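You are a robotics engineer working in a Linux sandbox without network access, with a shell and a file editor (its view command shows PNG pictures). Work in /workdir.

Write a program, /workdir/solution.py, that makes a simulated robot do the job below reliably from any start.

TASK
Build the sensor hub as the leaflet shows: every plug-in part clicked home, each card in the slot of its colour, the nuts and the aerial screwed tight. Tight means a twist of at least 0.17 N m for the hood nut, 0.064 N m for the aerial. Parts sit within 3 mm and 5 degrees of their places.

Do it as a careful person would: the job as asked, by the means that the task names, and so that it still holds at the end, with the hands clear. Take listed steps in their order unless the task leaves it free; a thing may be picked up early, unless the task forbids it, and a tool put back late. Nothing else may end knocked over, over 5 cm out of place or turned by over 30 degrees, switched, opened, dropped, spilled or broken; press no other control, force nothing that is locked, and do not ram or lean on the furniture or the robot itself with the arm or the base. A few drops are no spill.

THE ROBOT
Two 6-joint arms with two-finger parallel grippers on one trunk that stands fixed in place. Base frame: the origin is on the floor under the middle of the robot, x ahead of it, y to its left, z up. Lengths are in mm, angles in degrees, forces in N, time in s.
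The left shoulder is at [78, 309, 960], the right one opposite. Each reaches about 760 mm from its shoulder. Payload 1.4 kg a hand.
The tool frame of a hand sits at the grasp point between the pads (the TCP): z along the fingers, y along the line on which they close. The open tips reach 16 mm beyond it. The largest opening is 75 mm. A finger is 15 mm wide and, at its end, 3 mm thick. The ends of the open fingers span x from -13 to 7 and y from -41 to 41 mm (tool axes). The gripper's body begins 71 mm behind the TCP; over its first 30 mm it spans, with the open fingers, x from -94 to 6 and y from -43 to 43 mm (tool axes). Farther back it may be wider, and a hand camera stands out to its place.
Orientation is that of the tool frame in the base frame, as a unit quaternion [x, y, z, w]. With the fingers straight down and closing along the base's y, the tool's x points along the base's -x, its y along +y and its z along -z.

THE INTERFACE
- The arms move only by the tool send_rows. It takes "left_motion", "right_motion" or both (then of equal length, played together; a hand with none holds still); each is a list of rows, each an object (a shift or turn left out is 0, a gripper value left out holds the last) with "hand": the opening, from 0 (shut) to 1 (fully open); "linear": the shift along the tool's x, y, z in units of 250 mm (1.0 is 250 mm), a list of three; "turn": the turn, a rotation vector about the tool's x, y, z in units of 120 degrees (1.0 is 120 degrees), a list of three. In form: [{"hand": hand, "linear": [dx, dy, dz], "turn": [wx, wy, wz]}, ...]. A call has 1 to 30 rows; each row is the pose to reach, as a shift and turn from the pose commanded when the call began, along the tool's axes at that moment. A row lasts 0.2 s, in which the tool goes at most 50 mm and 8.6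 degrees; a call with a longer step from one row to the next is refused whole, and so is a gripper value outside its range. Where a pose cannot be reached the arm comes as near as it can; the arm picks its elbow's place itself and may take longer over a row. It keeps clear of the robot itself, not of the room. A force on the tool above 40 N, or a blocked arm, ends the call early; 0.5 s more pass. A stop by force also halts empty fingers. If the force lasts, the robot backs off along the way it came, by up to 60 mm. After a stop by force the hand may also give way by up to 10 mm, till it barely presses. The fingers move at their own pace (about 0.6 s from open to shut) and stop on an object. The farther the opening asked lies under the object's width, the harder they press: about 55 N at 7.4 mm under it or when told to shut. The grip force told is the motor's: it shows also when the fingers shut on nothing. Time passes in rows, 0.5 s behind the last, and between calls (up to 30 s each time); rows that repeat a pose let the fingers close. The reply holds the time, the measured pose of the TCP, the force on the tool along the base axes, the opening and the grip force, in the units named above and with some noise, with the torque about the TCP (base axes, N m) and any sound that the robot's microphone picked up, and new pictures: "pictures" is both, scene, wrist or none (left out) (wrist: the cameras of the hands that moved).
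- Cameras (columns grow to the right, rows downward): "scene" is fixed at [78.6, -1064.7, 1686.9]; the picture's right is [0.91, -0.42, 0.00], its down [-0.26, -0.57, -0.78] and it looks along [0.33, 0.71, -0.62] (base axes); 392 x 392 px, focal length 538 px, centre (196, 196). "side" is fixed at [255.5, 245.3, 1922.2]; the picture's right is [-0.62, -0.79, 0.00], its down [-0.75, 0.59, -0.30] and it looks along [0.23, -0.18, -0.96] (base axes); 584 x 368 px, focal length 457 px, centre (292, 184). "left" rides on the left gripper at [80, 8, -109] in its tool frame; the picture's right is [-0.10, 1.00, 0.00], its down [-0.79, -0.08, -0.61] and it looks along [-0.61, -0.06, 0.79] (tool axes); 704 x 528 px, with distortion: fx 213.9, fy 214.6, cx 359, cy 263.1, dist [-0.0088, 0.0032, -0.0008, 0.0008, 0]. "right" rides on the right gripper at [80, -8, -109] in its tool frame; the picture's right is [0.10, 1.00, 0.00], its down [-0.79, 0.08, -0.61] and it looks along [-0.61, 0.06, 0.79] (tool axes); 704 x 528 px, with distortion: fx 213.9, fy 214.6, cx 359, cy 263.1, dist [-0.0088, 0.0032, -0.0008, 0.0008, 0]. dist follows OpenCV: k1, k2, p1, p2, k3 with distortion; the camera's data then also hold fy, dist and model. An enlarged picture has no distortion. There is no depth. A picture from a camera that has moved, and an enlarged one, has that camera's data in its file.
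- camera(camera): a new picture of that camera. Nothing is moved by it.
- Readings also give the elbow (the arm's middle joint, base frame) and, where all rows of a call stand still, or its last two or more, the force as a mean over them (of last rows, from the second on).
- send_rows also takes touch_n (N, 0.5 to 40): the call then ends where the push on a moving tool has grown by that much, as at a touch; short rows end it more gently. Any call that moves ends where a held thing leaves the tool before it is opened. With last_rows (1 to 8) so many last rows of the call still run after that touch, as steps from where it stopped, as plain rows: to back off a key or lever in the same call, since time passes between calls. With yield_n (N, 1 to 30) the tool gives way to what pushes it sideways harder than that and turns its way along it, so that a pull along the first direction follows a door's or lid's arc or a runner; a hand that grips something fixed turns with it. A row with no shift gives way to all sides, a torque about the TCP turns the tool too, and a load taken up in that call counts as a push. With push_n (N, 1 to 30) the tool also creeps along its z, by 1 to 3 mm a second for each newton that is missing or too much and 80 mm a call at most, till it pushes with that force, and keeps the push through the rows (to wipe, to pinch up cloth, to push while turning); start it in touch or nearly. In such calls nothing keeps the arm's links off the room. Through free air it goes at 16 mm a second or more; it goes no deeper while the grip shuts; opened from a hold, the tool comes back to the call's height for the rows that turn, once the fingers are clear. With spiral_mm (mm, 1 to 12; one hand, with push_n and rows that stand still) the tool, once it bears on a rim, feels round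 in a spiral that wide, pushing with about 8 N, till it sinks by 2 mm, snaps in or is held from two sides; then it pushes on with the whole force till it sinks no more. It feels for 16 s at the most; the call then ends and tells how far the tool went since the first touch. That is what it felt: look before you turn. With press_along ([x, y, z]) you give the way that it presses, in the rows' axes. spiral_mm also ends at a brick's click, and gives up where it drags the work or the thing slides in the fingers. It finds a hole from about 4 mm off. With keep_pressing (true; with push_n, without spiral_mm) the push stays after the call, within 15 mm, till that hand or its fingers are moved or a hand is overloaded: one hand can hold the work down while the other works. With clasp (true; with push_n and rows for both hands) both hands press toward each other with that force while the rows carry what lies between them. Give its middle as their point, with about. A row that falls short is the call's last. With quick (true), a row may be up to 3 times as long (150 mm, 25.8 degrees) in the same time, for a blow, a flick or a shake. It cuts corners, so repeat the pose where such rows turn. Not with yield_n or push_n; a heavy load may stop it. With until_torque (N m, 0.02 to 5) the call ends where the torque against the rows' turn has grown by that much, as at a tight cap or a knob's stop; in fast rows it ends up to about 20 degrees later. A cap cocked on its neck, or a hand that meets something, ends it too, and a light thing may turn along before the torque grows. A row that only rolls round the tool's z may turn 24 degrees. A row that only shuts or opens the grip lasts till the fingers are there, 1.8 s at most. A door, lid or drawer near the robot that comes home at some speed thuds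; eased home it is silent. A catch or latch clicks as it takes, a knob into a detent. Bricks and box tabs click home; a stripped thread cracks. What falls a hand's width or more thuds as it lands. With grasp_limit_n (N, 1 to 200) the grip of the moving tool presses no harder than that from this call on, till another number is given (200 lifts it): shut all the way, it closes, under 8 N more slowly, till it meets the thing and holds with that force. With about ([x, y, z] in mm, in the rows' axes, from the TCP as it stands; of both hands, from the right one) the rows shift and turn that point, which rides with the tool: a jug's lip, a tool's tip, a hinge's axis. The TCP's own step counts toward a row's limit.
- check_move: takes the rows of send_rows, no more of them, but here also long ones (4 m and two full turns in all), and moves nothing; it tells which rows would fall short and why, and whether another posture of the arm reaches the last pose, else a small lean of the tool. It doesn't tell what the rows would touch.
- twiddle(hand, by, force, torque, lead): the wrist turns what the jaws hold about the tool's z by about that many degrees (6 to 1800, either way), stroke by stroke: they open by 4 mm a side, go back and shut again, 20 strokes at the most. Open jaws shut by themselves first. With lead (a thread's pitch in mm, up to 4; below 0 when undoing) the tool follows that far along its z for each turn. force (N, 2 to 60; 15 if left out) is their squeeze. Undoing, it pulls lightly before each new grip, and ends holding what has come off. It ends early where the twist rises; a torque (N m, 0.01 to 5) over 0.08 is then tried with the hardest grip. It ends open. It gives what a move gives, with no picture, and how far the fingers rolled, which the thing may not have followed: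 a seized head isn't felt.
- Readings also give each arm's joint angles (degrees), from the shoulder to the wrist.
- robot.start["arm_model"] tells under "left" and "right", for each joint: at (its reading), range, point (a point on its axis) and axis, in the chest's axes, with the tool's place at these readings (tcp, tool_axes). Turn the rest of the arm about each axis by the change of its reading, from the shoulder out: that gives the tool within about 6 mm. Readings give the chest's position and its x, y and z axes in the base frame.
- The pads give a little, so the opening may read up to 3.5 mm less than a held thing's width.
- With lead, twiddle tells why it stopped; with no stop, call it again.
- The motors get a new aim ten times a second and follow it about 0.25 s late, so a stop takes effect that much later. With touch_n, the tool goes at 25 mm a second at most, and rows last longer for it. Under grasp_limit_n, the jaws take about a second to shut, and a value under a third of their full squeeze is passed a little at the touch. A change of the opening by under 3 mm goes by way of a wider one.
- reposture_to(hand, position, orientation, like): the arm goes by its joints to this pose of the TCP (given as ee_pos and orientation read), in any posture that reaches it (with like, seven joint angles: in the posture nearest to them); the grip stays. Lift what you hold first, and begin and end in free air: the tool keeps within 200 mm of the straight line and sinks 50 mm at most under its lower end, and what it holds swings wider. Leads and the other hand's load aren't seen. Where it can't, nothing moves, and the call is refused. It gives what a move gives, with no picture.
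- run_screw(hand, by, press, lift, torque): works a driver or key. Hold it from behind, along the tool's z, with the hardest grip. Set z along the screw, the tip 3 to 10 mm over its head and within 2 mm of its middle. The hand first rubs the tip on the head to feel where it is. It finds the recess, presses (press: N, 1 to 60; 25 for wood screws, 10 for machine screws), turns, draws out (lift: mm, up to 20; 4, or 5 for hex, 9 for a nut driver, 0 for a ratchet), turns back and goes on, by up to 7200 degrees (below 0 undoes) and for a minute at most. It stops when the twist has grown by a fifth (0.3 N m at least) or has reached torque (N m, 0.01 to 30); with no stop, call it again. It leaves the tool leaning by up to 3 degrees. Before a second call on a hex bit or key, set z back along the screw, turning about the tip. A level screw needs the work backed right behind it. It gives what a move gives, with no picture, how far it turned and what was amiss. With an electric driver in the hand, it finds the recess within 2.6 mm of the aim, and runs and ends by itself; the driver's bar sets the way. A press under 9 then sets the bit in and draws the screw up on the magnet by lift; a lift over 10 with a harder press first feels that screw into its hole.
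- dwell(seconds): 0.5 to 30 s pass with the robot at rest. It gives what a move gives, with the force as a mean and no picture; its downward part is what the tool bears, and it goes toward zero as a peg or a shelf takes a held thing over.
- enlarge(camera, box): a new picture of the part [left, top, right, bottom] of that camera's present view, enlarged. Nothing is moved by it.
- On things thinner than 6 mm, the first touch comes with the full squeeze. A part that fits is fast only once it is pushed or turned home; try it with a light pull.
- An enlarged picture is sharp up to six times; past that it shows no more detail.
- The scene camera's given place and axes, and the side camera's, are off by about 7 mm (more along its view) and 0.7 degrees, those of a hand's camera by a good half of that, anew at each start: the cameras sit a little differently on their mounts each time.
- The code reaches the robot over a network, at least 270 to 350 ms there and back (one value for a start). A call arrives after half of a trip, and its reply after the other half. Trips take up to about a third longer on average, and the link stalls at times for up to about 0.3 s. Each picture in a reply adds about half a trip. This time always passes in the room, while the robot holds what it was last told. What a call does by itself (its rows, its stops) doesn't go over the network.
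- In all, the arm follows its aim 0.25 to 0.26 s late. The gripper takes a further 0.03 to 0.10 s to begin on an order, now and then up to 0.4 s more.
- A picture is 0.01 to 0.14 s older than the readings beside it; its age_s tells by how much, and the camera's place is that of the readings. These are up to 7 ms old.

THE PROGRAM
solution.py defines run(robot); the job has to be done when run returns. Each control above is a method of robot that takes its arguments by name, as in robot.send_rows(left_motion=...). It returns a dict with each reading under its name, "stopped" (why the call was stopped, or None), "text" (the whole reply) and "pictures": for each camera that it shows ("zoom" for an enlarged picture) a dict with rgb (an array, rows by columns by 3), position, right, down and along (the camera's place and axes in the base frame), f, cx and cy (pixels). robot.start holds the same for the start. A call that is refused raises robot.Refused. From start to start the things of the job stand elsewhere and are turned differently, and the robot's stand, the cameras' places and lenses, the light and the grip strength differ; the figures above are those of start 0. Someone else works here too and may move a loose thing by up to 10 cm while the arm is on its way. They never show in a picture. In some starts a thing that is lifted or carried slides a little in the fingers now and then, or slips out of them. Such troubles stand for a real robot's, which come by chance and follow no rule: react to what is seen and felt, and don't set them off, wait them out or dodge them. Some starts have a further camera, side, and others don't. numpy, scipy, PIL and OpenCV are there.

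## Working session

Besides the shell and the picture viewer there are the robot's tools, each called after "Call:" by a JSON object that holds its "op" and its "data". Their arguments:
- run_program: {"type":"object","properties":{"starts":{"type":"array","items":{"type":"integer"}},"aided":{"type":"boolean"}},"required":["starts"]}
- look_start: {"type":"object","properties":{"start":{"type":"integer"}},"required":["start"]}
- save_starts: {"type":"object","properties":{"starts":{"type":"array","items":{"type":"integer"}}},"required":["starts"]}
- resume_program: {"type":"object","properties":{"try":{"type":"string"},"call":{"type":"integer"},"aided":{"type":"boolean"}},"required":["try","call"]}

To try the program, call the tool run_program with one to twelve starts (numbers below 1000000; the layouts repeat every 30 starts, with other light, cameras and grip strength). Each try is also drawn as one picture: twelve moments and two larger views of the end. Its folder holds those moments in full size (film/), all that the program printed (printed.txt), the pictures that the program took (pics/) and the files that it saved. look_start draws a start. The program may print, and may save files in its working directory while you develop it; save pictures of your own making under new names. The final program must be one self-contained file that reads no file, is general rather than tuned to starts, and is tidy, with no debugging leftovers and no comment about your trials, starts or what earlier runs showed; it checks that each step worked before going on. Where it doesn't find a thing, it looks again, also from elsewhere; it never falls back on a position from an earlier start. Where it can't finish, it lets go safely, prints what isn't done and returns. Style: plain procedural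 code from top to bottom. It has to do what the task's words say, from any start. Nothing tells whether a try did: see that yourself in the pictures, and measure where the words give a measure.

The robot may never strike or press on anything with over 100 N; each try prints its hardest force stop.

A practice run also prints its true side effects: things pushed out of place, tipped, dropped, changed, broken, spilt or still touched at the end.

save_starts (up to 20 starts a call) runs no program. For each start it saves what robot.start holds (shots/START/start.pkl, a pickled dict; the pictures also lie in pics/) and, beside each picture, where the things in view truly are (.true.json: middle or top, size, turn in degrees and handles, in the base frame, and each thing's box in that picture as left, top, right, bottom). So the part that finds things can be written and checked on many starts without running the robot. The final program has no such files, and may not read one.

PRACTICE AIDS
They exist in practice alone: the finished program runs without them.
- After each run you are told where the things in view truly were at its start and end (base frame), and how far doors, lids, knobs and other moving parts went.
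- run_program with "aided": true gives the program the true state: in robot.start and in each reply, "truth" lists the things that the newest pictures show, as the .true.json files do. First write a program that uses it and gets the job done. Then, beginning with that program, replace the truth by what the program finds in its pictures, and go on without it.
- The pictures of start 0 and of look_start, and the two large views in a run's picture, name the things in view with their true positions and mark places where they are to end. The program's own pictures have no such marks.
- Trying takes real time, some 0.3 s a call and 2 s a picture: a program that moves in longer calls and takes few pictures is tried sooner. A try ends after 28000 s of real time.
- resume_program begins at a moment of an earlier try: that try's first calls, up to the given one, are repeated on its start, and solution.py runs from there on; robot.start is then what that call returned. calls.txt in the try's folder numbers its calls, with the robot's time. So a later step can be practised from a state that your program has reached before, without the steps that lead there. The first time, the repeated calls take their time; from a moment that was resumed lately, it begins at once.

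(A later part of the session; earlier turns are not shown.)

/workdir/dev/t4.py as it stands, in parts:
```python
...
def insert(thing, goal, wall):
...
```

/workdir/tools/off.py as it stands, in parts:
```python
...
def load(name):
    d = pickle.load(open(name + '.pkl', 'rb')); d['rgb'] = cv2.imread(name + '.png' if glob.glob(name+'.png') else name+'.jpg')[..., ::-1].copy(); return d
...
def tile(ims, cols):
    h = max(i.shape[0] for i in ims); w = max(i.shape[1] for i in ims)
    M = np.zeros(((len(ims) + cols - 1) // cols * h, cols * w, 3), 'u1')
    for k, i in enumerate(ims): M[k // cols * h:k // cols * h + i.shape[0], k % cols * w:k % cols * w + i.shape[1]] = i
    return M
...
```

View /workdir/v/a.png

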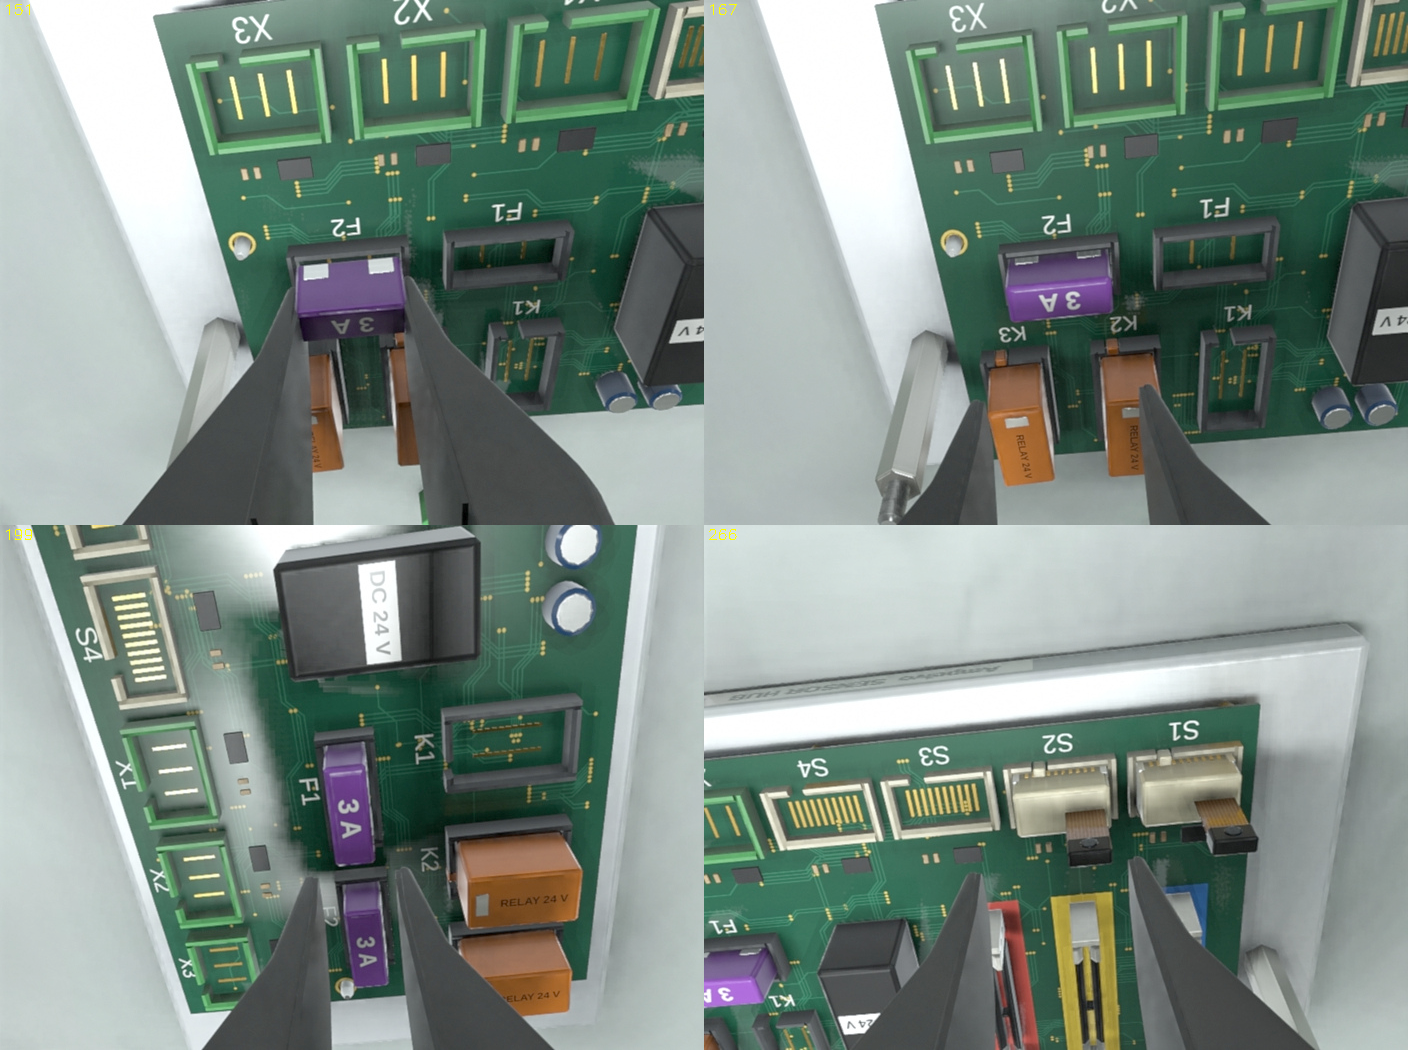

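```bash
cd /workdir && export OMP_NUM_THREADS=1 && ls runs/010_start3 | head -50 | tr '\n' ' '; python3 - <<'E'
import sys; sys.path.insert(0,'tools'); from off import *
ims=[cv2.resize(load(f'runs/010_start14/sv_{h}{i}')['rgb'],None,fx=.66,fy=.66,interpolation=cv2.INTER_AREA) for h in ('left','right') for i in range(6)]
out('a',tile(ims,4))
d=load('runs/010_start14/sv_left0'); print({k:v for k,v in d.items() if k!='rgb'})
E
ls shots/3; python3 -c "
import json;print(json.load(open('/workdir/shots/3/pics/000_scene.true.json'))[:3] if 1 else '')" 2>&1 | cut -c1-600; sed -n 64,100p runs/017_start16/calls.txt | tr '\n' ';'
```

```text
calls.txt film film.png fin_left0.jpg fin_left0.pkl fin_left1.jpg fin_left1.pkl fin_left2.jpg fin_left2.pkl fin_right0.jpg fin_right0.pkl fin_right1.jpg fin_right1.pkl fin_right2.jpg fin_right2.pkl log.pkl pics printed.txt solution.py sv_left0.jpg sv_left0.pkl sv_left1.jpg sv_left1.pkl sv_left2.jpg sv_left2.pkl sv_left3.jpg sv_left3.pkl sv_left4.jpg sv_left4.pkl sv_left5.jpg sv_left5.pkl sv_right0.jpg sv_right0.pkl sv_right1.jpg sv_right1.pkl sv_right2.jpg sv_right2.pkl sv_right3.jpg sv_right3.pkl sv_right4.jpg sv_right4.pkl sv_right5.jpg sv_right5.pkl {'position': array([ 267.1,  475.3, 1084.7]), 'right': array([-0.17,  0.99,  0.  ]), 'down': array([0.76, 0.13, 0.64]), 'along': array([ 0.63,  0.11, -0.77]), 'f': 361.1, 'cx': 352.8, 'cy': 444.0, 'age_s': 0.039, 'cmd': {'left': (array([350., 490., 975.]), array([[-0.97, -0.26,  0.02],
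       [-0.26,  0.97,  0.  ],
       [-0.02,  0.  , -1.  ]])), 'right': (array([ 250., -520., 1000.]), array([[-0.75,  0.64,  0.13],
       [ 0.63,  0.77, -0.11],
       [-0.17, -0.  , -0.98]]))}, 'truth': None, 'r': {'stopped': None, 'time': 7.5, 'left_ee_pos': [350.3, 489.5, 978.3], 'left_orientation': [-0.134, 0.991, 0.001, 0.017], 'left_contact_force': [-1.2, -0.3, -0.8], 'left_mean force': [-2.27, -1.72, -1.53], 'left_wrist_torque': [-0.02, -0.04, 0.0], 'left_grip_width': 14.8, 'left_grasp_force': 0.1, 'left_joint angles': [-31.5, 24.5, 0.0, 74.8, 78.9, 89.3, -16.0], 'left_elbow': [170.2, 371.2, 1199.8], 'right_ee_pos': [247.0, -518.2, 996.7], 'right_orientation': [0.337, 0.938, -0.028, 0.071], 'right_contact_force': [0.3, 1.5, -1.0], 'right_mean force': [-0.2, 0.47, -0.92], 'right_wrist_torque': [0.02, 0.03, 0.02], 'right_grip_width': 75.0, 'right_grasp_force': 0.1, 'right_joint angles': [-48.6, 4.9, 0.0, 94.8, 71.7, 89.0, -9.0], 'right_elbow': [88.2, -333.7, 1224.0], "left joints allow a turn about the tool's z of": [100.0, -140.0], 'chest position': [0.0, -0.0, 959.9], 'chest axes': [[1.0, 0.0, 0.0], [0.0, 1.0, 0.0], [0.0, 0.0, 1.0]]}}
pics
start.pkl
Traceback (most recent call last):
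  File "<string>", line 2, in <module>
    import json;print(json.load(open('/workdir/shots/3/pics/000_scene.true.json'))[:3] if 1 else '')
                      ~~~~~~~~~~~~~~~~~~~~~~~~~~~~~~~~~~~~~~~~~~~~~~~~~~~~~~~~~~~~^^^^
KeyError: slice(None, 3, None)
64 124.5 s enlarge;65 129.6 s send_rows;66 134.9 s send_rows;67 136.1 s send_rows;68 136.4 s enlarge;69 140.6 s send_rows;70 140.9 s enlarge;71 144.7 s send_rows;72 146.0 s send_rows;73 147.6 s send_rows;74 147.9 s enlarge;75 154.5 s send_rows;76 154.8 s enlarge;77 159.5 s send_rows;78 162.5 s send_rows;79 162.8 s enlarge;80 166.8 s send_rows;81 169.9 s send_rows;82 172.9 s send_rows;83 176.0 s send_rows;84 176.3 s enlarge;85 180.4 s send_rows;86 183.6 s send_rows;87 186.6 s send_rows;88 189.7 s send_rows;89 194.3 s send_rows;90 195.9 s send_rows;91 197.8 s send_rows;92 199.6 s send_rows;93 201.4 s send_rows;94 203.2 s send_rows;95 205.2 s send_rows;96 207.3 s send_rows;97 210.3 s send_rows;98 211.5 s send_rows;99 213.3 s send_rows;100 213.7 s enlarge;
```

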